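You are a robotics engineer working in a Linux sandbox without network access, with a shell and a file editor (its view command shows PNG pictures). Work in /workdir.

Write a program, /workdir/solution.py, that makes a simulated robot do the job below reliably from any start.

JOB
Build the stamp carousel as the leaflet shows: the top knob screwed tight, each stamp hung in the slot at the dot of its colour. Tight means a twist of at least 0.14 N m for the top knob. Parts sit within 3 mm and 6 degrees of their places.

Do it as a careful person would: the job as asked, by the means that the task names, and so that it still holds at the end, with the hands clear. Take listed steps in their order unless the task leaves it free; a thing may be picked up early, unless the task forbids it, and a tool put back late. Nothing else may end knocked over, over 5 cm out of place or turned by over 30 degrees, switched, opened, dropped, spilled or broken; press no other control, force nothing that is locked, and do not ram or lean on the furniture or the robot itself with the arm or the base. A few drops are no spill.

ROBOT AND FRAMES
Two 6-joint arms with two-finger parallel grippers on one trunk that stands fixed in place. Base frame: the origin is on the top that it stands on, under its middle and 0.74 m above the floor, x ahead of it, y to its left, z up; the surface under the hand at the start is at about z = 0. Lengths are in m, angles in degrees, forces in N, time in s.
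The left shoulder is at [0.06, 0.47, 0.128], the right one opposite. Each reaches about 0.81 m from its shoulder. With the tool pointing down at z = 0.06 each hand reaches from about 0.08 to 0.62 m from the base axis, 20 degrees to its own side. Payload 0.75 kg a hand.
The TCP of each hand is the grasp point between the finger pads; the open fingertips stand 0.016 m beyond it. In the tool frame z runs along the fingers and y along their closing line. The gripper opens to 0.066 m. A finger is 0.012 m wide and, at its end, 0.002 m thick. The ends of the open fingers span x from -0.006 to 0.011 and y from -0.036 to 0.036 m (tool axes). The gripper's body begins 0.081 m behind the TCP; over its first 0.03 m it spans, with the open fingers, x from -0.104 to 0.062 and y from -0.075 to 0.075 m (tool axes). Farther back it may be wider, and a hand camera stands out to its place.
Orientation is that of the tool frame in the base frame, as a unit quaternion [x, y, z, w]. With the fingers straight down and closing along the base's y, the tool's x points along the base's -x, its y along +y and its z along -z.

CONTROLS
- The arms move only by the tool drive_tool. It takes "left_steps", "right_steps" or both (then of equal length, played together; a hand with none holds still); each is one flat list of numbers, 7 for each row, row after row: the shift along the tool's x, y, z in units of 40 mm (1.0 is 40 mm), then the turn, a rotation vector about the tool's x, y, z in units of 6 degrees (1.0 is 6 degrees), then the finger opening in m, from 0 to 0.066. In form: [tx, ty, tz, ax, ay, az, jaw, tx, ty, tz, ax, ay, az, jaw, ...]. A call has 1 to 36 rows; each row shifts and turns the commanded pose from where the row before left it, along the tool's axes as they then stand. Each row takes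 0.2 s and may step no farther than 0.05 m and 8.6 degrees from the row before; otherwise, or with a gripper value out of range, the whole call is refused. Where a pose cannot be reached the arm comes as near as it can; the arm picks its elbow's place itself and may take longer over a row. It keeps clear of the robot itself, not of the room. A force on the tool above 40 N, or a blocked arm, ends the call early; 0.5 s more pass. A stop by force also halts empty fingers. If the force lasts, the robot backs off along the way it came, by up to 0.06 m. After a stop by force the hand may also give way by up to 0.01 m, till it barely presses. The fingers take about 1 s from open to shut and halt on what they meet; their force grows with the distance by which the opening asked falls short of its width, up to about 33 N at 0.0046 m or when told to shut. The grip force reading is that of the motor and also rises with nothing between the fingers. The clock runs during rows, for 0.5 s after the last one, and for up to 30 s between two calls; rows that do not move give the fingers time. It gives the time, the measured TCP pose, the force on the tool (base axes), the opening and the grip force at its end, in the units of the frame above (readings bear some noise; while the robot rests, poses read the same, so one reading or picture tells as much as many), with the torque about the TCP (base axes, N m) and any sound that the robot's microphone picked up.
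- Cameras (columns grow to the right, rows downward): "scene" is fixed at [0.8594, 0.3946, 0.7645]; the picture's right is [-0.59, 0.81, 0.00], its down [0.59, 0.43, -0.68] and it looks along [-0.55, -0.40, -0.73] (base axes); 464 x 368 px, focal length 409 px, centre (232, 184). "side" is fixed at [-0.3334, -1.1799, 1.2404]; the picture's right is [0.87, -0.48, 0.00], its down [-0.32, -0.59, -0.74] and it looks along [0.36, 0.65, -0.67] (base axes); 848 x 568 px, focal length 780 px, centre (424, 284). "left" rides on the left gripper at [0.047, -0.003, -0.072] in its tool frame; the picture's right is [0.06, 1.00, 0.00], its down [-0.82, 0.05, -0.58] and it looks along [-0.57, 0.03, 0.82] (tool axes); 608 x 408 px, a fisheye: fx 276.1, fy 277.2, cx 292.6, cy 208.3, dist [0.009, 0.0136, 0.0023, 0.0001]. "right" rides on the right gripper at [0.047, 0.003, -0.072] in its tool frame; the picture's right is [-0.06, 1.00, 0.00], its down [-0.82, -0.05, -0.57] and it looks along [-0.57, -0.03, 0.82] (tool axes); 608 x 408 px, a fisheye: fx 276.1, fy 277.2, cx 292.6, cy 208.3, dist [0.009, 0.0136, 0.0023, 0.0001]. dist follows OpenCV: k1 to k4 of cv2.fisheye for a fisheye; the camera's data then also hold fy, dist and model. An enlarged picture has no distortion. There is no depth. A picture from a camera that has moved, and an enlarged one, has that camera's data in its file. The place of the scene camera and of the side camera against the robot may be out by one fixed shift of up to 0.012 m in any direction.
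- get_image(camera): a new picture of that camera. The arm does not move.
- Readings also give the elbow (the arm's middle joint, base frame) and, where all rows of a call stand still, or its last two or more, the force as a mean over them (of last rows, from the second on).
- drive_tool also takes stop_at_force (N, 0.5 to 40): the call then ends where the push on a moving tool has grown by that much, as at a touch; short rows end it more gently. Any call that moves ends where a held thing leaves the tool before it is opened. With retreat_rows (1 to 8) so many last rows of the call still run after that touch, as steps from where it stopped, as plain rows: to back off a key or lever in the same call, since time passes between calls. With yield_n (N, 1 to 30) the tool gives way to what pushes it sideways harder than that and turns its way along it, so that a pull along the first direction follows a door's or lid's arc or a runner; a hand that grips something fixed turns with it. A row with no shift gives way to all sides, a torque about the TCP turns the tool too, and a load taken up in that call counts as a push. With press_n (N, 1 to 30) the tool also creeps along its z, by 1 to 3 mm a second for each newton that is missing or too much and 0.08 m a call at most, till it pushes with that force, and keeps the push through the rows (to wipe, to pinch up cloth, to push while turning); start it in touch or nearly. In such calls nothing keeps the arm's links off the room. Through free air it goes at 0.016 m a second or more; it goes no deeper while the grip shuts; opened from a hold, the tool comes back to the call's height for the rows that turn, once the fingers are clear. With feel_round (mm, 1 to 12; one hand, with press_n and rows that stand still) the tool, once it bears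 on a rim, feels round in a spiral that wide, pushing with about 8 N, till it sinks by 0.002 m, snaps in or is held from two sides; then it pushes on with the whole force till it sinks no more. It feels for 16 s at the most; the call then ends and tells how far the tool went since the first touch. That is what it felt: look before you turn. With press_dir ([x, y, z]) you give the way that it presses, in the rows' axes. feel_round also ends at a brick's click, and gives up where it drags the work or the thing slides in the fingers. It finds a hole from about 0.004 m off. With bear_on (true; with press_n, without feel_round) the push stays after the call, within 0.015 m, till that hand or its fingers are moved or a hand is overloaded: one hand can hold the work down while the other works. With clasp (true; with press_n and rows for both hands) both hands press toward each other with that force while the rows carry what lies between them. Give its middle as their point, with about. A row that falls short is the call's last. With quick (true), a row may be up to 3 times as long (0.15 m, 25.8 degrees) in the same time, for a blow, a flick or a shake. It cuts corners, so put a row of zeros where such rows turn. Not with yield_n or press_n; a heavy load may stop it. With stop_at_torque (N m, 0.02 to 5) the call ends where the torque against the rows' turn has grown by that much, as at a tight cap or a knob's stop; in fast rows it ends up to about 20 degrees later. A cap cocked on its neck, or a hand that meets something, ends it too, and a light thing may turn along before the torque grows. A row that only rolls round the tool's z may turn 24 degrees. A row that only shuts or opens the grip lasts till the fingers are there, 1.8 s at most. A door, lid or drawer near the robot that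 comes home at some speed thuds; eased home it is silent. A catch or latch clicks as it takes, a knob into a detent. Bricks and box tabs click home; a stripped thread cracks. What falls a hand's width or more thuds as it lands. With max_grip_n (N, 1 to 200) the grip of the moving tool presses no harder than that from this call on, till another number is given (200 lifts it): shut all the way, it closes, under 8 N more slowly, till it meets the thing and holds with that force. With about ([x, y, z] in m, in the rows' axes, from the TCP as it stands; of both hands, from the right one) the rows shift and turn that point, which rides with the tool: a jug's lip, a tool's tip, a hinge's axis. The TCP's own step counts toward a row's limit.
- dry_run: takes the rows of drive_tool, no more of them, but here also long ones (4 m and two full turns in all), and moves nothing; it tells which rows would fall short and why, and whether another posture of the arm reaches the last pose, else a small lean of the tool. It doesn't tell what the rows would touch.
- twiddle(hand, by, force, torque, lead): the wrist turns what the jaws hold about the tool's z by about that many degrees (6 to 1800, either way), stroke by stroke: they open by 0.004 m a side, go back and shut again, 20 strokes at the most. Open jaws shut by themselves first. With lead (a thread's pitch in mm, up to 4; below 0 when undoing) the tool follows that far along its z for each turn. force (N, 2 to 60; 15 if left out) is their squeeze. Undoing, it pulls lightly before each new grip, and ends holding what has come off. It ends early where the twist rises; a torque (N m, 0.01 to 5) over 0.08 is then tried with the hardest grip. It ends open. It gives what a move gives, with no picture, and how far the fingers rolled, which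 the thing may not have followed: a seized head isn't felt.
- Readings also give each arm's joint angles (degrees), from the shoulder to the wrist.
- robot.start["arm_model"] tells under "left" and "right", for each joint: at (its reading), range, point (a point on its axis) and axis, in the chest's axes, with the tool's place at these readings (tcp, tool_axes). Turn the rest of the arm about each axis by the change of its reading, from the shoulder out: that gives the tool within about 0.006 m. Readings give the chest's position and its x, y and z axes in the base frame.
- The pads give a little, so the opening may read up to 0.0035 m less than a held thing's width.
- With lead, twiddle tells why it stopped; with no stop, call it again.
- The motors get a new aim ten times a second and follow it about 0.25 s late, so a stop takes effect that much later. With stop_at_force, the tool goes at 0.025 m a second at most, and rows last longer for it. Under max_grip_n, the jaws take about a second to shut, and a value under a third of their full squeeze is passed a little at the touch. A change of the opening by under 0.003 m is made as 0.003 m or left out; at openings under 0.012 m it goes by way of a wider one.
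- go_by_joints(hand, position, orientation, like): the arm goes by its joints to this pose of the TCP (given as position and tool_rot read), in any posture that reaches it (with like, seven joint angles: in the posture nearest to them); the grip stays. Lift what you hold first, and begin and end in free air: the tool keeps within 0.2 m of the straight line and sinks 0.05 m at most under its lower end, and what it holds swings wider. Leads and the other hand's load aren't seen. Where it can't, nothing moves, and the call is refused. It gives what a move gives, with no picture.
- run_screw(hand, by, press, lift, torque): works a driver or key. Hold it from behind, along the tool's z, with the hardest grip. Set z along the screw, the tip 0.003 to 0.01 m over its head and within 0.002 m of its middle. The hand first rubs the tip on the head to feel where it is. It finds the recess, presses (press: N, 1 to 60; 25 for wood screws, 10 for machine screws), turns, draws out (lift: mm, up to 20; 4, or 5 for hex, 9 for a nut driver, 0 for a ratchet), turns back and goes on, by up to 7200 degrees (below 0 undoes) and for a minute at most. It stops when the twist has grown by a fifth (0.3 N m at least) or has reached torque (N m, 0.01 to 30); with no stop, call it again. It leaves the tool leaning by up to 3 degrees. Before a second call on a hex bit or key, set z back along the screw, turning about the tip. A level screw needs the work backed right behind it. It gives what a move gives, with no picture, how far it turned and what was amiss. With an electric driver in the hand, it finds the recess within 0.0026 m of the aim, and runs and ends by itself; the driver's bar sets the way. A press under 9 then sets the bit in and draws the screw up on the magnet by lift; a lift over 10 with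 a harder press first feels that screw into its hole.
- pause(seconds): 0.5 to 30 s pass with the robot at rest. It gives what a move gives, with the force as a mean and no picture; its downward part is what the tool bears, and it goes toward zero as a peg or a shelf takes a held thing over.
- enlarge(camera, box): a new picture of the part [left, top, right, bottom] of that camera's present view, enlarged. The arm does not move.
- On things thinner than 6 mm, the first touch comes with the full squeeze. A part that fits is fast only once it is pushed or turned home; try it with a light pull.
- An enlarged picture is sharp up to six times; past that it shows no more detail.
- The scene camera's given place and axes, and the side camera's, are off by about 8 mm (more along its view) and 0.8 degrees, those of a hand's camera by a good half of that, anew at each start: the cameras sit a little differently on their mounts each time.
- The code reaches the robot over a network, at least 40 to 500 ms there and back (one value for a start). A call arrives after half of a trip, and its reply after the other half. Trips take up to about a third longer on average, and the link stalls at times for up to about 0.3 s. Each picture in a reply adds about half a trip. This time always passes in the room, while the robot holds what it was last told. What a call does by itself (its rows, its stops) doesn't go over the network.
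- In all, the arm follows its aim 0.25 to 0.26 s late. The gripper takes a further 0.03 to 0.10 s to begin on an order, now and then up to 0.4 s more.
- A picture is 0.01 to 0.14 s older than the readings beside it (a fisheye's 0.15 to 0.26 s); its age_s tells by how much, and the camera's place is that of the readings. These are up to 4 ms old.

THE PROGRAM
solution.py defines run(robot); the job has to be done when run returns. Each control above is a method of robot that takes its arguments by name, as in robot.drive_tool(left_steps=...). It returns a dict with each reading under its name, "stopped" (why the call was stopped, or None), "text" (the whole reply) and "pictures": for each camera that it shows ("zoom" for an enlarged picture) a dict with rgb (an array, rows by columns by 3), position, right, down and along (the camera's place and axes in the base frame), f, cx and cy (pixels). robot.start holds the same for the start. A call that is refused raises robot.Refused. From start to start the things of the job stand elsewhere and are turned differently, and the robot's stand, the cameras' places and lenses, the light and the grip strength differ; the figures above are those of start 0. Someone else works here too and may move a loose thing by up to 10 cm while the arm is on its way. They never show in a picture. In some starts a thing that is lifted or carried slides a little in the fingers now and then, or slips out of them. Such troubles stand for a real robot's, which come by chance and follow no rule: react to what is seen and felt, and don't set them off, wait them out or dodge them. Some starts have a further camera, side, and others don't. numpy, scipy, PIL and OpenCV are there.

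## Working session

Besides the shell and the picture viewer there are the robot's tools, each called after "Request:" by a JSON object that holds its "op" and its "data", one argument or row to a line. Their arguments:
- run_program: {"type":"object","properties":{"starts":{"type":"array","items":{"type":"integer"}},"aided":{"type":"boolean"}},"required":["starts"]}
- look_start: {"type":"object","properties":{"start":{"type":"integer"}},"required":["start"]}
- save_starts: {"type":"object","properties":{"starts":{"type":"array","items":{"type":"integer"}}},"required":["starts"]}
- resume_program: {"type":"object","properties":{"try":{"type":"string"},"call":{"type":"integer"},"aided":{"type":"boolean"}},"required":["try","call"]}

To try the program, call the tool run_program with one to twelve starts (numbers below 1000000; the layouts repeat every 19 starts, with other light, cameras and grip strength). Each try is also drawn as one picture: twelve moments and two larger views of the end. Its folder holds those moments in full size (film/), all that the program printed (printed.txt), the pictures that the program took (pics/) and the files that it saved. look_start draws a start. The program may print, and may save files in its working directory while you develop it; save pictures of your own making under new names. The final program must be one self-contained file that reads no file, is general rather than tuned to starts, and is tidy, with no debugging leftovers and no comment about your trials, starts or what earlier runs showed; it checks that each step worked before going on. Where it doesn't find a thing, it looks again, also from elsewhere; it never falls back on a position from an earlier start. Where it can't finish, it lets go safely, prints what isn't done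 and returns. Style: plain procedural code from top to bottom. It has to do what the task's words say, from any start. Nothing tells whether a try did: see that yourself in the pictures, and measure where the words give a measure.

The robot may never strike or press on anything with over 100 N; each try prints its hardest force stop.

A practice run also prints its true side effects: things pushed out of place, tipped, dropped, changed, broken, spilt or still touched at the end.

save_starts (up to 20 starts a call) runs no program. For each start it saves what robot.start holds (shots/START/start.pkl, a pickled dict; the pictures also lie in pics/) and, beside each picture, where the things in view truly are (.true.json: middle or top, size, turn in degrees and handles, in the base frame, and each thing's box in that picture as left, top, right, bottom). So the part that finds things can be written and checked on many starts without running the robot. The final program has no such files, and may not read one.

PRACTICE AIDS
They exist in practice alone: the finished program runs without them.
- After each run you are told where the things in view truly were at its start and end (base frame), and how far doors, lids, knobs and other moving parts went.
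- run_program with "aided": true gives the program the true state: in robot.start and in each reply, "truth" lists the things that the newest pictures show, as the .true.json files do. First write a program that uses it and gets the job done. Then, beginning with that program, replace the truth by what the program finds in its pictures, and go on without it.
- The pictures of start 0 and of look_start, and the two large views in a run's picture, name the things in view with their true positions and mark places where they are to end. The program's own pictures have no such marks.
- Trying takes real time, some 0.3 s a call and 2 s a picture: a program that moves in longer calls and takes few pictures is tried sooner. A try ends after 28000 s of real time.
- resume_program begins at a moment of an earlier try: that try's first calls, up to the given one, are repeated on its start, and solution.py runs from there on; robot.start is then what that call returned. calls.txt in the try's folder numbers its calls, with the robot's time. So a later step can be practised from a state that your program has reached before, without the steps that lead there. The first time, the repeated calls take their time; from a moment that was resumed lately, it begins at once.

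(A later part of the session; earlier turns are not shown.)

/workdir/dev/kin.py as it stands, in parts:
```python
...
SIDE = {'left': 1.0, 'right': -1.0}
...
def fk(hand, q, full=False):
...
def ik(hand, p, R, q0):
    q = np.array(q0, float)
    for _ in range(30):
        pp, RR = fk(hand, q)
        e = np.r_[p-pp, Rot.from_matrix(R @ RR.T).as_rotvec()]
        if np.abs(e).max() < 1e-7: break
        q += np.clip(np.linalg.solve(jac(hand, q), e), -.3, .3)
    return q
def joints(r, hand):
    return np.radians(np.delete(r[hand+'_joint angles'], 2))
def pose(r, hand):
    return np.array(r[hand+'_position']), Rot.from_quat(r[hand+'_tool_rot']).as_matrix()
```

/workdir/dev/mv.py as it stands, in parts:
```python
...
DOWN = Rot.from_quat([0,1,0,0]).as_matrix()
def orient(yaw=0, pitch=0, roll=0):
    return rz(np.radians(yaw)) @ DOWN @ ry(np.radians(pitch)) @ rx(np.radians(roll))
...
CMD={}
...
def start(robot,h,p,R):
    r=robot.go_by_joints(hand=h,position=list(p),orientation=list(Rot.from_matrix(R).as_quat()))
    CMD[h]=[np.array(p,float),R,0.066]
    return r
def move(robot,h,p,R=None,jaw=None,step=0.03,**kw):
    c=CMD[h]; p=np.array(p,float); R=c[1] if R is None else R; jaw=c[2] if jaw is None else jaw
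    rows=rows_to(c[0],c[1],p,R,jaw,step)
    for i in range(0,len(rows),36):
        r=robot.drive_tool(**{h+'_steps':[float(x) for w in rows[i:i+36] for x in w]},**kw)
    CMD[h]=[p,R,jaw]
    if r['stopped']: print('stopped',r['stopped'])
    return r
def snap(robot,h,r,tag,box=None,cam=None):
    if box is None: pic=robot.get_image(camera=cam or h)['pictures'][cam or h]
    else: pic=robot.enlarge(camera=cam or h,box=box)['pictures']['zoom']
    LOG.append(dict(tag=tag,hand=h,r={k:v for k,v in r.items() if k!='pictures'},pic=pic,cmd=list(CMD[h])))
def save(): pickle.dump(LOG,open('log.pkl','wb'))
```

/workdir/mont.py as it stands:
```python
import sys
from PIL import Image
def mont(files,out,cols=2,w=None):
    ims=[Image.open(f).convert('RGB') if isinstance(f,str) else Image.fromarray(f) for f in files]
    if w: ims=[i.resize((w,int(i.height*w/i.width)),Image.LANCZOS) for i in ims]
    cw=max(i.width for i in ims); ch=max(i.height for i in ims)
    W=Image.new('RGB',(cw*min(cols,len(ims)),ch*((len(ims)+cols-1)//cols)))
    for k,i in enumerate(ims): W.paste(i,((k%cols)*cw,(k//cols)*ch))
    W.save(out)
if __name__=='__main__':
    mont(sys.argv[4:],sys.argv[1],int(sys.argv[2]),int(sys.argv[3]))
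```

View /workdir/pics/a.png

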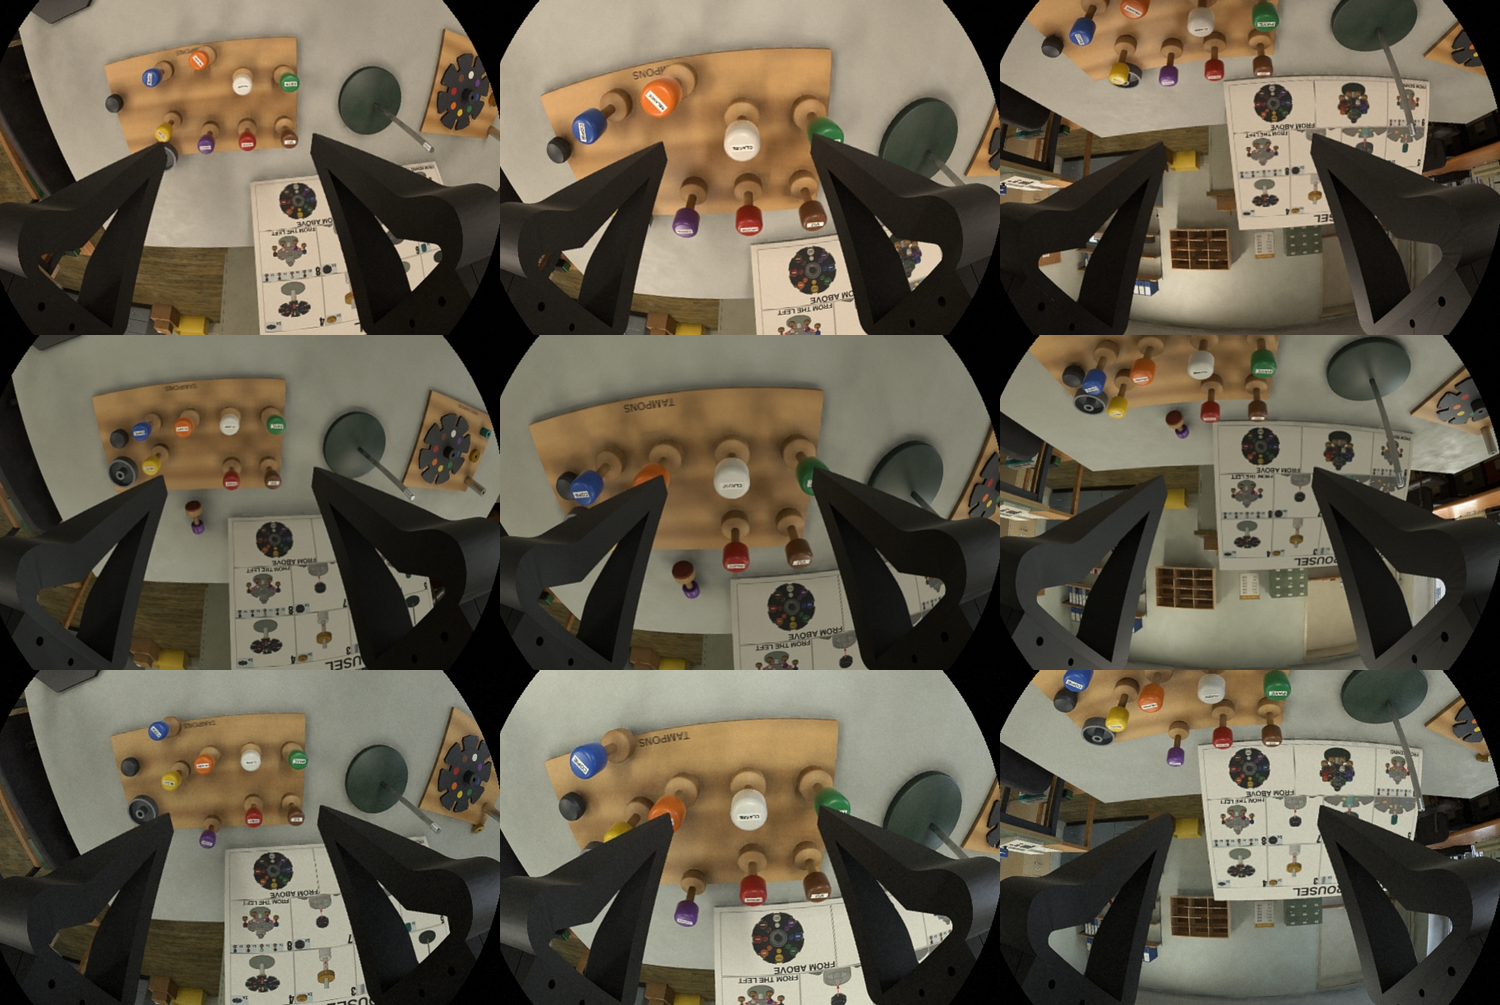

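```bash
cd /workdir; cat > dev/vis.py <<'E'
import numpy as np, cv2
from scipy.spatial.transform import Rotation as Rot
def mkcam(pic):
    lab = cv2.cvtColor(pic['rgb'].astype(np.float32)/255, cv2.COLOR_RGB2Lab)
    R = np.array([pic['right'], pic['down'], pic['along']]).T
    u,_,vt=np.linalg.svd(R)
    return dict(R=u@vt, p=np.array(pic['position'],float), f=pic['f'], fy=pic.get('fy',pic['f']), cx=pic['cx'], cy=pic['cy'], dist=pic.get('dist'), lab=lab, rgb=pic['rgb'])
OFF=0.5
def proj_c(cam, C):
    if cam['dist'] is None:
        z = np.maximum(C[...,2],1e-4); x=C[...,0]/z; y=C[...,1]/z
    else:
        r = np.hypot(C[...,0],C[...,1])+1e-12; t=np.arctan2(r,C[...,2]); k=cam['dist']; t2=t*t
        d = t*(1+t2*(k[0]+t2*(k[1]+t2*(k[2]+t2*k[3]))))/r; x=C[...,0]*d; y=C[...,1]*d
    return np.stack([cam['f']*x+cam['cx']-OFF, cam['fy']*y+cam['cy']-OFF],-1)
def proj(cam, X): return proj_c(cam,(X-cam['p'])@cam['R'])
def ray(cam,uv):
    uv=np.asarray(uv,float); x=(uv[...,0]+OFF-cam['cx'])/cam['f']; y=(uv[...,1]+OFF-cam['cy'])/cam['fy']
    if cam['dist'] is None: d=np.stack([x,y,np.ones_like(x)],-1)
    else:
        td=np.hypot(x,y)+1e-12; t=td.copy(); k=cam['dist']
        for _ in range(8): t2=t*t; t=td/(1+t2*(k[0]+t2*(k[1]+t2*(k[2]+t2*k[3]))))
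        d=np.stack([x/td*np.sin(t),y/td*np.sin(t),np.cos(t)],-1)
    return (d/np.linalg.norm(d,axis=-1,keepdims=True))@cam['R'].T
def unit(v): return v/np.linalg.norm(v,axis=-1,keepdims=True)
def frame(a):
    e=unit(np.cross(a,[1.,0,0] if abs(a[0])<.9 else [0,1.,0])); return np.array([e,np.cross(a,e),a]).T
def inside(profile,r,z):
    res=np.zeros(r.shape,bool)
    for (r0,z0),(r1,z1) in zip(profile,np.roll(profile,-1,0)):
        if z0!=z1: res^=((z0>z)!=(z1>z))&(r<r0+(z-z0)*(r1-r0)/(z1-z0))
    return res
def contour(profile, c, a, eye, step=0.002):
    """points, tangents and silhouette flags of a turned solid; profile runs counter-clockwise in (r, z)"""
    F=frame(a); e=(eye-c)@F; P=np.asarray(profile,float); n=len(P)
    d=np.roll(P,-1,0)-P; L=np.linalg.norm(d,axis=1); N=np.stack([d[:,1],-d[:,0]],1)/L[:,None]
    pts=[];tan=[];sil=[]; rho=np.hypot(e[0],e[1]); phi=np.arctan2(e[1],e[0])
    for i in range(n):
        r,z=P[i]
        if r>0:
            m=max(16,int(2*np.pi*r/step)); t=np.arange(m)*2*np.pi/m; u=rho*np.cos(t-phi)-r
            f0=N[i-1,0]*u+N[i-1,1]*(e[2]-z)>0; f1=N[i,0]*u+N[i,1]*(e[2]-z)>0
            convex=d[i-1,0]*d[i,1]-d[i-1,1]*d[i,0]>0
            s=(f0!=f1)&convex; keep=s|(f0&f1&(N[i-1]@N[i]<.6))
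            t=t[keep]; pts.append(np.stack([r*np.cos(t),r*np.sin(t),z+0*t],1)); tan.append(np.stack([-np.sin(t),np.cos(t),0*t],1)); sil.append(s[keep])
        if N[i,0]>1e-6 and rho>1e-6:
            k=(r-N[i,1]*(e[2]-z)/N[i,0])/rho
            if abs(k)<1:
                m=max(1,int(L[i]/step)); w=P[i]+d[i]*((np.arange(m)+.5)/m)[:,None]
                for t in (phi+np.arccos(k),phi-np.arccos(k)):
                    pts.append(np.stack([w[:,0]*np.cos(t),w[:,0]*np.sin(t),w[:,1]],1)); tan.append(np.tile([d[i,0]*np.cos(t)/L[i],d[i,0]*np.sin(t)/L[i],d[i,1]/L[i]],(m,1))); sil.append(np.ones(m,bool))
    X=np.vstack(pts);T=np.vstack(tan);S=np.concatenate(sil)
    v=unit(e-X); size=np.hypot(2*P[:,0].max(),np.ptp(P[:,1]))
    Y=X[:,None]+v[:,None]*np.geomspace(.0015,size,24)[None,:,None]
    ok=~inside(P,np.hypot(Y[...,0],Y[...,1]),Y[...,2]).any(1)
    return X[ok]@F.T+c,T[ok]@F.T,S[ok]
def normals(cam,X,T):
    uv=proj(cam,X); t=proj(cam,X+T*1e-4)-uv; l=np.linalg.norm(t,axis=1,keepdims=True)+1e-12; t/=l
    return uv,np.stack([t[:,1],-t[:,0]],1)
def sample(img,uv):
    return cv2.remap(img,uv[...,0].astype(np.float32),uv[...,1].astype(np.float32),cv2.INTER_LINEAR,borderMode=cv2.BORDER_REPLICATE)
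def edges(cam,uv,n,reach,W=(1,1.5,1.5)):
    s=np.arange(-reach-2,reach+3.); t=np.stack([-n[:,1],n[:,0]],1)
    pr=sum(sample(cam['lab'],uv[:,None]+n[:,None]*s[None,:,None]+t[:,None]*k) for k in(-1,0,1))/3*np.array(W,np.float32)
    g=np.linalg.norm(pr[:,2:]-pr[:,:-2],axis=2)/2; s=s[1:-1]
    pk=(g[:,1:-1]>=g[:,:-2])&(g[:,1:-1]>g[:,2:])
    sc=np.where(pk,np.sqrt(g[:,1:-1])*np.exp(-.5*(s[1:-1]/reach)**2),0); i=sc.argmax(1)+1; j=np.arange(len(uv))
    a,b,c=g[j,i-1],g[j,i],g[j,i+1]
    return s[i]+np.clip(.5*(a-c)/np.minimum(a-2*b+c,-1e-6),-.5,.5), np.where(sc.max(1)>0,b,0)
def draw(cam,sets,scale=2):
    im=cv2.resize(cam['rgb'],None,fx=scale,fy=scale,interpolation=cv2.INTER_CUBIC)
    for X,col in sets:
        for u in proj(cam,X):
            if np.abs(u).max()<5000: cv2.circle(im,tuple(int(round(v*16)) for v in (u+.5)*scale-.5),14,col,-1,cv2.LINE_AA,4)
    return im
E
cat > t4.py <<'E'
import sys; sys.path.insert(0,'dev')
from kin import *
from vis import *
import pickle,glob
from mont import mont
np.set_printoptions(precision=2,suppress=True,linewidth=160,floatmode='fixed',sign=' ')
Z=np.array([0,0,1.])
FOOT=np.array([(0,0),(60,0),(60,10.5),(58.5,12),(4,12),(4,165.5),(3,166.5),(0,166.5)])/1e3
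STAMP=np.array([(0,0),(15,0),(15,14),(13,16),(4.5,16),(4.5,42),(10,42),(12,45),(12,61),(9,64),(0,64)])/1e3
def board(c,hx,hy,eye):
    X=[];T=[]
    for n,t,h,l in [((1,0),(0,1),hx,hy),((-1,0),(0,1),hx,hy),((0,1),(1,0),hy,hx),((0,-1),(1,0),hy,hx)]:
        n=np.r_[n,0.];t=np.r_[t,0.]; z=0.0005 if (eye-c-n*h)@n>0 else 0.0075
        s=np.arange(-l+.005,l-.004,.004); X.append(c+n*h+t*s[:,None]+Z*z);T.append(np.tile(t,(len(s),1)))
    return np.vstack(X),np.vstack(T)
def model(eye):
    X,T=board(np.array([.355,-.27,0]),.09,.15,eye); Xs=[X];Ts=[T]
    X,T,S=contour(FOOT,np.array([.365,.01,0]),Z,eye,.003); Xs.append(X[S]);Ts.append(T[S])
    for c in [(.4,-.2),(.32,-.142),(.32,-.2),(.4,-.142)]:
        X,T,S=contour(STAMP,np.r_[c,.008],Z,eye,.003); k=S&(X[:,2]>.05); Xs.append(X[k]);Ts.append(T[k])
    return np.vstack(Xs),np.vstack(Ts)
def fingermask(L):
    m=np.median(np.array([l['pic']['rgb'] for l in L]).max(3),0); s=np.percentile(np.array([l['pic']['rgb'] for l in L]).max(3),70,axis=0)
    return cv2.dilate((s<60).astype(np.uint8),np.ones((7,7),np.uint8))
def upd(cam,x):
    c=dict(cam); c['p']=cam['p']+x[:3]; c['R']=Rot.from_rotvec(x[3:]).as_matrix()@cam['R']; return c
def fitcam(cam,mask,coarse=True):
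    if coarse:
        X,T=model(cam['p']); b=cv2.GaussianBlur(cam['lab'],(0,0),2)*np.float32([.6,1.5,1.5])
        gx=cv2.Sobel(b,-1,1,0)*(1-mask)[...,None];gy=cv2.Sobel(b,-1,0,1)*(1-mask)[...,None]; best=(0,None)
        g=np.radians(np.arange(-7,7.1,.7)); D=np.stack(np.meshgrid(g,g),-1).reshape(-1,2)
        for ro in np.radians(np.arange(-6,6.1,1.5)):
            Rs=Rot.from_rotvec(np.c_[D,np.full(len(D),ro)]).as_matrix(); C=(X-cam['p'])@cam['R']
            uv=proj_c(cam,np.einsum('kij,ni->knj',Rs,C)); _,n=normals(cam,X,T)
            v=np.sqrt(np.linalg.norm(sample(gx,uv)*n[None,:,:1]+sample(gy,uv)*n[None,:,1:],axis=2))*((uv>0)&(uv<[607,407])).all(2)
            s=v.sum(1); k=s.argmax()
            if s[k]>best[0]: best=(s[k],cam['R']@Rs[k])
        cam=dict(cam,R=best[1])
    for reach in [10,8,6,5,4,3,2,2,2]:
        X,T=model(cam['p']); uv,n=normals(cam,X,T)
        ok=((uv>4)&(uv<[603,403])).all(1)&(sample(mask,uv[None])[0]==0); X,uv,n=X[ok],uv[ok],n[ok]
        d,g=edges(cam,uv,n,reach,(.5,1.5,1.5)); J=np.stack([((proj(upd(cam,np.eye(6)[i]*1e-5),X)-uv)*n).sum(1)/1e-5 for i in range(6)],1)
        x=np.zeros(6)
        for it in range(6):
            r=d-J@x; w=np.minimum(g/3,1)/(1+(r/(reach*.2))**2); H=J.T@(J*w[:,None])+np.eye(6)*100; x=np.linalg.solve(H,J.T@(w*d))
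        cam=upd(cam,x)
    r=d-J@x
    return cam,X,np.median(abs(r)),np.sqrt(np.diag(np.linalg.inv(H)))*.3
if __name__=='__main__':
  for d in sorted(glob.glob('runs/006*')):
    L=pickle.load(open(d+'/log.pkl','rb')); mask=fingermask(L); ims=[]; out=[]
    for i,l in enumerate(L):
        c0=mkcam(l['pic']); c,X,res,sd=fitcam(c0,mask)
        out.append(dict(r=l['r'],R0=c0['R'],p0=c0['p'],R=c['R'],p=c['p'],res=res,sd=sd,n=len(X)))
        if i in(0,13,25,40): ims.append(draw(c,[(X,(255,0,255))],1))
        if d.endswith('start3'): print(i,l['tag'],np.round(np.degrees(joints(l['r'],'right'))).astype(int),(c['p']-c0['p'])*1e3,np.degrees(Rot.from_matrix(c['R']@c0['R'].T).as_rotvec()),'%.2f %.1f'%(res,np.linalg.norm(sd[:3])*1e3))
    pickle.dump(out,open(d+'/fits.pkl','wb'))
  mont(ims,'pics/a.png',2)
E
python3 t4.py
```

```text
0 pos [  49    2   79    0  100   49] [-6.69  0.94 -0.52] [ 2.13 -0.52  2.55] 0.20 0.2
1 pos [  57   18   63    0  100   57] [-7.85  1.67 -0.06] [ 2.16 -0.38  2.55] 0.21 0.3
2 pos [  61   33   42    0  106   61] [-7.01  0.76  0.58] [ 2.29 -0.03  2.66] 0.22 0.2
3 pos [  57   19   63    0  100   57] [-7.57  1.68  0.03] [ 2.20 -0.27  2.56] 0.20 0.3
4 pos [  48    3   78    0  100   48] [-6.74  0.65 -0.40] [ 2.12 -0.54  2.57] 0.20 0.2
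5 pos [ 35 -11  93   0  99  35] [-6.41  0.80 -1.10] [ 1.84 -1.08  2.59] 0.23 0.3
6 pos [  48    1   79    0  100   48] [-6.67  0.70 -0.58] [ 2.10 -0.56  2.59] 0.20 0.3
7 pos [  42   10   68    0  103   42] [-6.38  0.34 -0.76] [ 1.98 -0.91  2.67] 0.17 0.2
8 pos [  48    2   78    0  101   48] [-6.74  0.82 -0.30] [ 2.14 -0.52  2.58] 0.19 0.2
9 pos [ 56  -5  87   0 100  56] [-12.16   1.81  -1.68] [ 2.13 -0.89  2.53] 0.26 0.4
10 pos [  48    1   79    0  100   48] [-6.88  0.53 -0.55] [ 2.13 -0.56  2.58] 0.21 0.3
11 pos [ 48   1  91   0  89  48] [-6.92  1.21 -0.64] [ 2.08 -0.52  2.38] 0.19 0.2
12 pos [ 48   2  99   0  79  48] [-7.55  1.53 -1.04] [ 2.07 -0.73  2.19] 0.22 0.2
13 pos [  48    3  105    0   72   48] [-7.92  1.74 -1.17] [ 2.02 -0.84  2.09] 0.26 0.1
14 pos [  48    3  100    0   79   48] [-7.77  1.30 -1.11] [ 2.09 -0.71  2.17] 0.26 0.2
15 pos [ 48   2  92   0  88  48] [-7.34  1.24 -0.72] [ 2.14 -0.59  2.34] 0.23 0.2
16 pos [ 59  -5 112   0  74  59] [-10.75   3.41  -0.90] [ 2.21 -0.57  1.62] 0.33 0.3
17 pos [ 71  17  83   0  81  71] [-12.32   2.42  -0.91] [ 2.30 -0.27  1.98] 0.24 0.3
18 pos [ 71  18  70   0  94  71] [-11.69   1.30   0.13] [ 2.35 -0.08  2.32] 0.25 0.4
19 pos [ 37 -30 124   0  87  37] [-14.60  -1.17  -8.91] [ 2.18 -2.62  2.49] 0.23 0.7
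20 pos [ 22  -6 104   0  84  22] [-6.37 -0.32 -2.87] [ 1.53 -1.75  2.39] 0.32 0.2
21 yaw [ 51   5  81   0  95  51] [-6.87  1.32 -0.30] [ 2.16 -0.42  2.47] 0.18 0.3
22 yaw [ 51   5  81   0  95  21] [-6.91 -0.27 -1.48] [ 2.18 -0.72  2.49] 0.18 0.3
23 yaw [51  5 80  0 95 -9] [-4.49 -1.44 -1.56] [ 2.34 -0.60  2.60] 0.17 0.3
24 yaw [ 51   5  80   0  95 -39] [-2.81 -1.46 -1.69] [ 2.47 -0.56  2.59] 0.18 0.3
25 yaw [ 51   5  80   0  95 -84] [-1.09  0.40 -0.89] [ 2.56 -0.49  2.58] 0.18 0.3
26 yaw [  51    5   80    0   95 -129] [-0.51  1.59 -0.30] [ 2.83 -0.25  2.52] 0.13 0.2
27 yaw [ 51   5  80   0  95 -84] [-1.05  0.04 -0.70] [ 2.55 -0.50  2.58] 0.16 0.3
28 yaw [ 51   5  80   0  96 -39] [-2.82 -1.68 -1.69] [ 2.44 -0.56  2.58] 0.18 0.3
29 yaw [51  5 80  0 96 -9] [-4.64 -1.57 -1.55] [ 2.34 -0.62  2.59] 0.17 0.3
30 yaw [ 51   5  80   0  96  21] [-6.22 -0.48 -1.03] [ 2.22 -0.56  2.49] 0.18 0.3
31 yaw [ 51   5  80   0  96  51] [-6.83  1.10 -0.35] [ 2.15 -0.43  2.46] 0.18 0.3
32 yaw [ 51   5  80   0  96  81] [-6.79  3.01  0.85] [ 2.08 -0.32  2.52] 0.20 0.2
33 yaw [  51    5   80    0   96  111] [-7.05  3.99  0.83] [ 2.16 -0.41  2.60] 0.15 0.3
34 yaw [  51    5   80    0   96  141] [-4.98  4.40  2.25] [ 2.41 -0.20  2.59] 0.09 0.3
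35 yaw [  51    5   80    0   96  112] [-6.81  4.11  1.25] [ 2.19 -0.40  2.60] 0.14 0.3
36 yaw [ 51   5  80   0  96  82] [-6.69  3.23  0.81] [ 2.07 -0.28  2.52] 0.18 0.2
37 yaw [ 51   5  80   0  96  52] [-6.96  1.19 -0.17] [ 2.15 -0.41  2.48] 0.17 0.2
38 tilt [ 63  -4  99 -13  80  65] [-8.77  2.13 -0.66] [ 1.44  0.12  2.46] 0.37 0.3
39 tilt [ 71  -7 106 -29  74  77] [-10.32   2.43  -2.31] [ 0.59  0.34  2.50] 0.35 0.2
40 tilt [ 79  -7 112 -46  73  92] [-9.44  1.25 -4.04] [-0.33  0.94  2.56] 0.21 0.2
41 tilt [ 64  -4  99 -14  80  66] [-9.35  2.38 -1.01] [ 1.41 -0.01  2.48] 0.33 0.3
42 tilt [ 56   0  92   0  88  56] [-10.35   1.91  -1.01] [ 2.11 -0.66  2.34] 0.26 0.3
43 tilt [ 60   9  83  -7 102  60] [-10.84   1.15  -2.08] [ 2.14  0.18  2.56] 0.24 0.3
44 tilt [ 63  18  74 -14 115  60] [-11.56   1.04  -4.19] [ 1.96  0.81  2.50] 0.23 0.4
45 tilt [ 56   2  91   0  89  57] [-10.48   2.06  -1.23] [ 2.13 -0.69  2.35] 0.24 0.3
46 tilt [ 51  -6 102   9  75  50] [-10.27   2.38  -0.33] [ 2.09 -1.68  1.83] 0.28 0.3
47 tilt [ 45 -13 112  23  63  38] [-7.41  2.41  2.05] [ 1.75 -2.17  0.89] 0.27 0.4
48 tilt [ 56   0  92   0  88  56] [-10.20   2.07  -1.05] [ 2.13 -0.71  2.31] 0.24 0.3
49 tilt [ 52   4  88   8  95  53] [-8.96  1.09  0.25] [ 2.69 -0.60  2.05] 0.22 0.3
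```

View /workdir/pics/a.png

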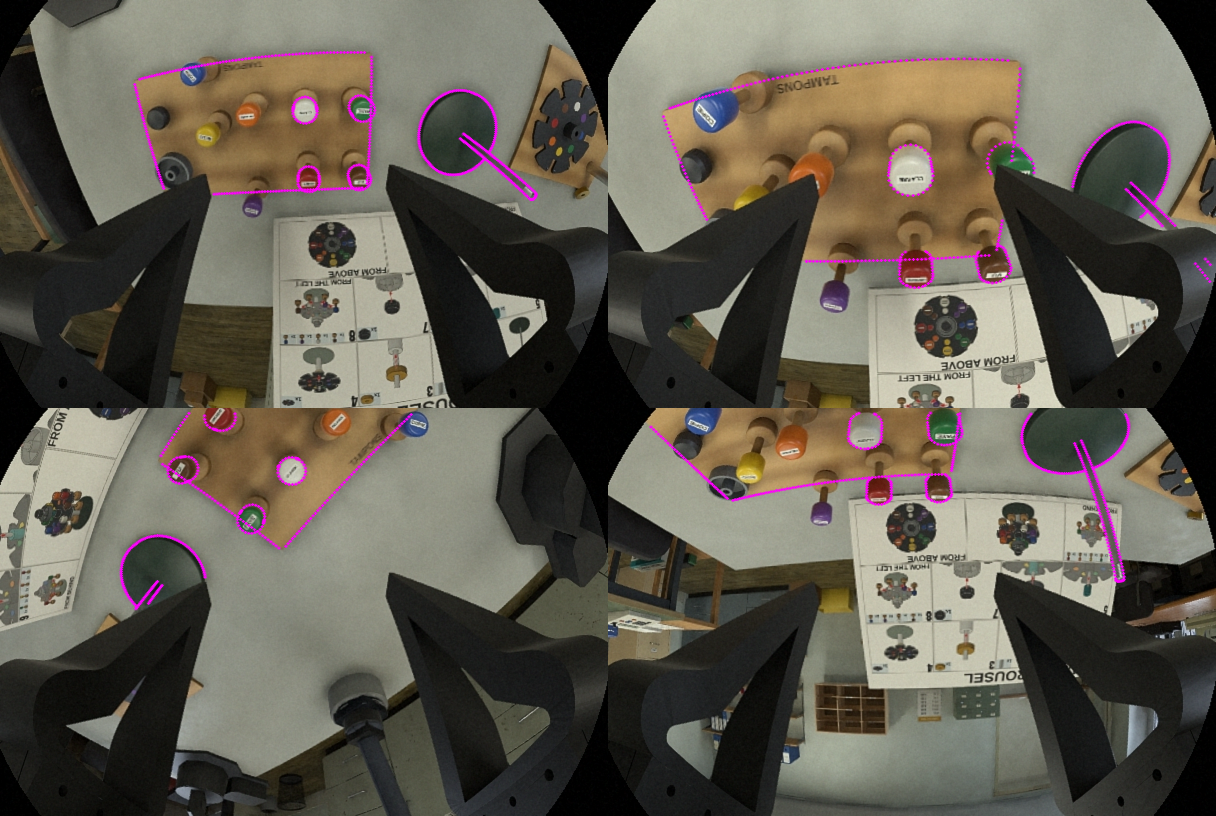

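```bash
cd /workdir; cat > t5.py <<'E'
import sys; sys.path.insert(0,'dev')
from kin import *
import pickle,glob
from scipy.optimize import least_squares
np.set_printoptions(precision=2,suppress=True,linewidth=180,floatmode='fixed',sign=' ')
h='right'
def levers(h,q):
    p,R,P,A=fk(h,q,True); el=P[2];wr=P[4]
    com=[(P[0]+el)/2,(el+wr)/2,(wr+p)/2]; m=[.8,.7,.9]
    t=np.zeros(6)
    for j,first in enumerate([0,0,1,1,2,2]):
        for k in range(first,3): t[j]+=np.cross(com[k]-P[j],[0,0,-9.81*m[k]])@A[j]
    return t
for d in sorted(glob.glob('runs/006*')):
    F=pickle.load(open(d+'/fits.pkl','rb'))
    Q=[]
    for f in F:
        q=joints(f['r'],h); p,R=pose(f['r'],h); Q.append(q)
    Rm=Rot.from_matrix([fk(h,q)[1].T@f['R0'] for q,f in zip(Q,F)]).mean().as_matrix(); pm=np.mean([fk(h,q)[1].T@(f['p0']-fk(h,q)[0]) for q,f in zip(Q,F)],0)
    for i,f in enumerate(F):
        R=f['R0']@Rm.T; Q[i]=ik(h,f['p0']-R@pm,R,Q[i])
    for mode in ['off','off+flex','off+flex+base']:
        def res(x):
            out=[]
            for q,f in zip(Q,F):
                dq=np.radians(x[:6])
                if 'flex' in mode: dq=dq+np.radians(np.r_[0,x[12:16],0])*levers(h,q)
                p,R=fk(h,q+dq); pc=p+R@(pm+x[6:9]/1e3); Rc=R@Rot.from_rotvec(np.radians(x[9:12])).as_matrix()@Rm
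                if 'base' in mode: pc=pc+x[16:19]/1e3
                out.append(np.r_[(pc-f['p'])*1e3,np.degrees(Rot.from_matrix(Rc@f['R'].T).as_rotvec())*5])
            return np.r_[np.ravel(out),x*1e-2]
        s=least_squares(res,np.zeros(19),loss='soft_l1',f_scale=.5); r=s.fun[:-19].reshape(-1,6)
        print(d,mode,s.x,'\n   mad',np.median(abs(r),0)*1.48/[1,1,1,5,5,5])
E
python3 t5.py
```

```text
runs/006_start15 off [ 0.18 -0.14 -0.04 -0.58 -0.23  1.55  3.58  1.87  0.66  0.05  0.17  0.20  0.00  0.00  0.00  0.00  0.00  0.00  0.00] 
   mad [ 0.88  0.41  0.63  0.06  0.15  0.07]
runs/006_start15 off+flex [ 0.18 -0.00  2.26 -0.59 -0.15  1.57  3.56  1.86  0.92  0.03  0.15  0.18 -0.02 -0.65  0.45  0.49  0.00  0.00  0.00] 
   mad [ 0.87  0.34  0.38  0.04  0.19  0.08]
runs/006_start15 off+flex+base [ 0.01 -0.21  2.77 -0.60 -0.23  1.39  3.55  1.75  1.05  0.02  0.15  0.19 -0.02 -0.73  0.57  0.54 -0.43  1.44  0.35] 
   mad [ 0.79  0.43  0.37  0.05  0.19  0.07]
runs/006_start3 off [ 0.28 -1.03  1.05  1.12 -2.07 -1.00  3.70  0.38  1.55  0.20 -0.14 -1.15  0.00  0.00  0.00  0.00  0.00  0.00  0.00] 
   mad [ 1.14  1.03  0.65  0.04  0.18  0.06]
runs/006_start3 off+flex [ 0.28 -1.39  3.31  1.12 -2.03 -0.99  3.72  0.39  1.72  0.20 -0.15 -1.16  0.07 -0.63  0.10  0.78  0.00  0.00  0.00] 
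   mad [ 1.14  0.91  0.51  0.06  0.20  0.06]
runs/006_start3 off+flex+base [-0.39  0.27  1.20  1.13 -1.98 -1.42  3.52  0.18  0.23  0.20 -0.13 -1.39 -0.03 -0.38 -0.10  0.22 -7.46 -1.90 -0.33] 
   mad [ 1.09  0.24  0.47  0.04  0.18  0.05]
runs/006_start5 off [ 0.12  0.43 -0.41 -0.77  0.72  0.09  4.39 -0.85  0.85 -0.02  0.00  0.99  0.00  0.00  0.00  0.00  0.00  0.00  0.00] 
   mad [ 0.88  0.26  0.66  0.04  0.15  0.06]
runs/006_start5 off+flex [ 0.12  0.58 -0.00 -0.77  0.68  0.06  4.39 -0.85  0.66 -0.03  0.00  1.02 -0.03 -0.10 -0.07 -0.20  0.00  0.00  0.00] 
   mad [ 0.86  0.23  0.61  0.05  0.16  0.06]
runs/006_start5 off+flex+base [ 0.10  0.21  0.66 -0.78  0.71  0.02  4.42 -0.94  0.52 -0.03 -0.00  1.04 -0.02 -0.21  0.01 -0.10  0.83  1.45 -0.65] 
   mad [ 0.86  0.26  0.56  0.05  0.15  0.06]
```

```bash
cd /workdir; cat dev/kin.py dev/mv.py > solution.py; cat >> solution.py <<'E'
def run(robot):
    T=robot.start['truth']
    start(robot,'left',[0.3,0.3,0.3],DOWN)
    start(robot,'right',[0.3,-0.3,0.3],DOWN)
    seen=set()
    for t in T:
        n=t['name']+str(t['tilt'])
        if n in seen or 'board' in n or 'leaf' in n: continue
        seen.add(n)
        c=np.array(t['centre']); h='left' if c[1]>0.1 else 'right'
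        views=[(0,0,0.22),(0,25,0.2)]
        if 'foot' in n: views=[(60,0,.36)]
        for yaw,pt,dist in views:
            R=orient(yaw,pt) if pt==0 else orient(-45 if h=='left' else 45,pt)
            p=c-R@np.array([-.57,0,.82])*(dist-.086)
            move(robot,h,[*CMD[h][0][:2],0.26]); move(robot,h,[*p[:2],0.26],R)
            move(robot,h,p+[0,0,.01]); r=robot.pause(seconds=.5)
            w=150 if 'plate' in n or 'foot' in n else 58
            snap(robot,h,r,t,[293-w,208-w,293+w,208+w])
            if 'foot' in n:
                snap(robot,h,r,t,[243,240,343,340]);snap(robot,h,r,t,[230,90,356,216])
    for h in SIDE:
        move(robot,h,[*CMD[h][0][:2],0.26]); move(robot,h,[.15,.25*SIDE[h],0.26],orient(0,0)); move(robot,h,[.15,.25*SIDE[h],0.2],orient(0,25))
        for j in(0.066,0.03,0.0):
            move(robot,h,CMD[h][0],None,j); r=robot.pause(seconds=1)
            snap(robot,h,r,'fingers',[163,100,423,360]); snap(robot,h,r,'fingers')
    save()
E
```

```text
(no output)
```

Request:
{"op": "run_program", "data": {
  "starts": [3,10],
  "aided": true
}}

```text
start 3: the program ran to its end; ended at 181 s after 119 calls; force stops 0; side effects: none; picture: runs/007_start3/film.png
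truly, at the start (base frame, m): carousel foot middle [0.365, 0.01, 0.083], turned -90.0 degrees; chrome column middle [0.418, 0.372, 0.038], turned 144.0 degrees; brass bearing middle [0.352, 0.355, 0.013], turned -93.0 degrees; slotted plate middle [0.353, 0.242, 0.02], turned -93.0 degrees; teal collar middle [0.292, 0.358, 0.018], turned -93.0 degrees; clip dish middle [0.4, -0.388, 0.018], turned -90.0 degrees; round stamp middle [0.4, -0.2, 0.04], turned -90.0 degrees; round stamp middle [0.32, -0.258, 0.04], turned -90.0 degrees; round stamp middle [0.371, -0.312, 0.04], turned -94.0 degrees; round stamp middle [0.32, -0.142, 0.04], turned -90.0 degrees; round stamp middle [0.32, -0.316, 0.04], turned -90.0 degrees; round stamp middle [0.504, -0.27, 0.013], turned 92.0 degrees; round stamp middle [0.32, -0.2, 0.04], turned -90.0 degrees; round stamp middle [0.4, -0.142, 0.04], turned -90.0 degrees; top knob middle [0.339, -0.377, 0.019], turned 44.0 degrees; carousel parts board middle [0.348, 0.275, 0.004], turned -93.0 degrees
truly, at the end (base frame, m): carousel foot middle [0.365, 0.01, 0.083], turned -90.0 degrees; chrome column middle [0.418, 0.372, 0.038], turned 144.0 degrees; brass bearing middle [0.352, 0.355, 0.013], turned -93.0 degrees; slotted plate middle [0.353, 0.242, 0.02], turned -93.0 degrees; teal collar middle [0.292, 0.358, 0.018], turned -93.0 degrees; clip dish middle [0.4, -0.388, 0.018], turned -90.0 degrees; round stamp middle [0.4, -0.2, 0.04], turned -90.0 degrees; round stamp middle [0.32, -0.258, 0.04], turned -90.0 degrees; round stamp middle [0.371, -0.312, 0.04], turned -94.0 degrees; round stamp middle [0.32, -0.142, 0.04], turned -90.0 degrees; round stamp middle [0.32, -0.316, 0.04], turned -90.0 degrees; round stamp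 middle [0.504, -0.27, 0.013], turned 92.0 degrees; round stamp middle [0.32, -0.2, 0.04], turned -90.0 degrees; round stamp middle [0.4, -0.142, 0.04], turned -90.0 degrees; top knob middle [0.339, -0.377, 0.019], turned 44.0 degrees; stamp board middle [0.355, -0.27, 0.004], turned -90.0 degrees

start 10: the program ran to its end; ended at 123 s after 109 calls; force stops 0; side effects: none; picture: runs/007_start10/film.png
truly, at the start (base frame, m): carousel foot middle [0.315, 0.06, 0.083], turned -90.0 degrees; chrome column middle [0.371, 0.4, 0.038], turned -28.0 degrees; brass bearing middle [0.294, 0.396, 0.013], turned -105.0 degrees; slotted plate middle [0.271, 0.286, 0.02], turned -105.0 degrees; teal collar middle [0.236, 0.412, 0.018], turned -105.0 degrees; clip dish middle [0.37, -0.343, 0.018], turned 48.0 degrees; round stamp middle [0.35, -0.15, 0.04], turned -90.0 degrees; round stamp middle [0.252, -0.207, 0.04], turned -105.0 degrees; round stamp middle [0.365, -0.271, 0.04], turned 6.0 degrees; round stamp middle [0.27, -0.092, 0.04], turned -90.0 degrees; round stamp middle [0.232, -0.276, 0.04], turned 104.0 degrees; round stamp middle [0.35, -0.208, 0.04], turned -90.0 degrees; round stamp middle [0.27, -0.15, 0.04], turned -90.0 degrees; round stamp middle [0.35, -0.092, 0.04], turned -90.0 degrees; top knob middle [0.294, -0.419, 0.011], turned 109.0 degrees; stamp board middle [0.305, -0.22, 0.004], turned -90.0 degrees
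truly, at the end (base frame, m): carousel foot middle [0.315, 0.06, 0.083], turned -90.0 degrees; chrome column middle [0.371, 0.4, 0.038], turned -28.0 degrees; brass bearing middle [0.294, 0.396, 0.013], turned -105.0 degrees; slotted plate middle [0.271, 0.286, 0.02], turned -105.0 degrees; teal collar middle [0.236, 0.412, 0.018], turned -105.0 degrees; clip dish middle [0.37, -0.343, 0.018], turned 48.0 degrees; round stamp middle [0.35, -0.15, 0.04], turned -90.0 degrees; round stamp middle [0.252, -0.207, 0.04], turned -105.0 degrees; round stamp middle [0.365, -0.271, 0.04], turned 6.0 degrees; round stamp middle [0.27, -0.092, 0.04], turned -90.0 degrees; round stamp middle [0.232, -0.276, 0.04], turned 104.0 degrees; round stamp middle [0.35, -0.208, 0.04], turned -90.0 degrees; round stamp middle [0.27, -0.15, 0.04], turned -90.0 degrees; round stamp middle [0.35, -0.092, 0.04], turned -90.0 degrees; top knob middle [0.294, -0.419, 0.011], turned 109.0 degrees; carousel parts board middle [0.274, 0.319, 0.004], turned -105.0 degrees
```

```bash
cd /workdir; python3 -c "
import pickle,glob
from mont import mont
L=pickle.load(open('runs/007_start3/log.pkl','rb'));M=pickle.load(open('runs/007_start10/log.pkl','rb'))
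for i,l in enumerate(L): print(i,l['tag'] if l['tag']=='fingers' else l['tag']['name'],l['pic']['f'],end='; ')
ims=[l['pic']['rgb'] for l in L if l['tag']!='fingers']+[l['pic']['rgb'] for l in M if l['tag']!='fingers' and 'knob' in l['tag']['name']]
mont(ims,'pics/a.png',6,300)
"
```

```text
0 carousel foot 452.1; 1 carousel foot 1506.1; 2 carousel foot 1230.9; 3 chrome column 1405.5; 4 chrome column 1405.5; 5 brass bearing 1405.5; 6 brass bearing 1405.5; 7 slotted plate 452.1; 8 slotted plate 452.1; 9 teal collar 1405.5; 10 teal collar 1405.5; 11 clip dish 1405.5; 12 clip dish 1405.5; 13 round stamp 1405.5; 14 round stamp 1405.5; 15 round stamp 1405.5; 16 round stamp 1405.5; 17 top knob 1405.5; 18 top knob 1405.5; 19 fingers 536.1; 20 fingers 276.1; 21 fingers 536.1; 22 fingers 276.1; 23 fingers 536.1; 24 fingers 276.1; 25 fingers 536.1; 26 fingers 276.1; 27 fingers 536.1; 28 fingers 276.1; 29 fingers 536.1; 30 fingers 276.1; 
```

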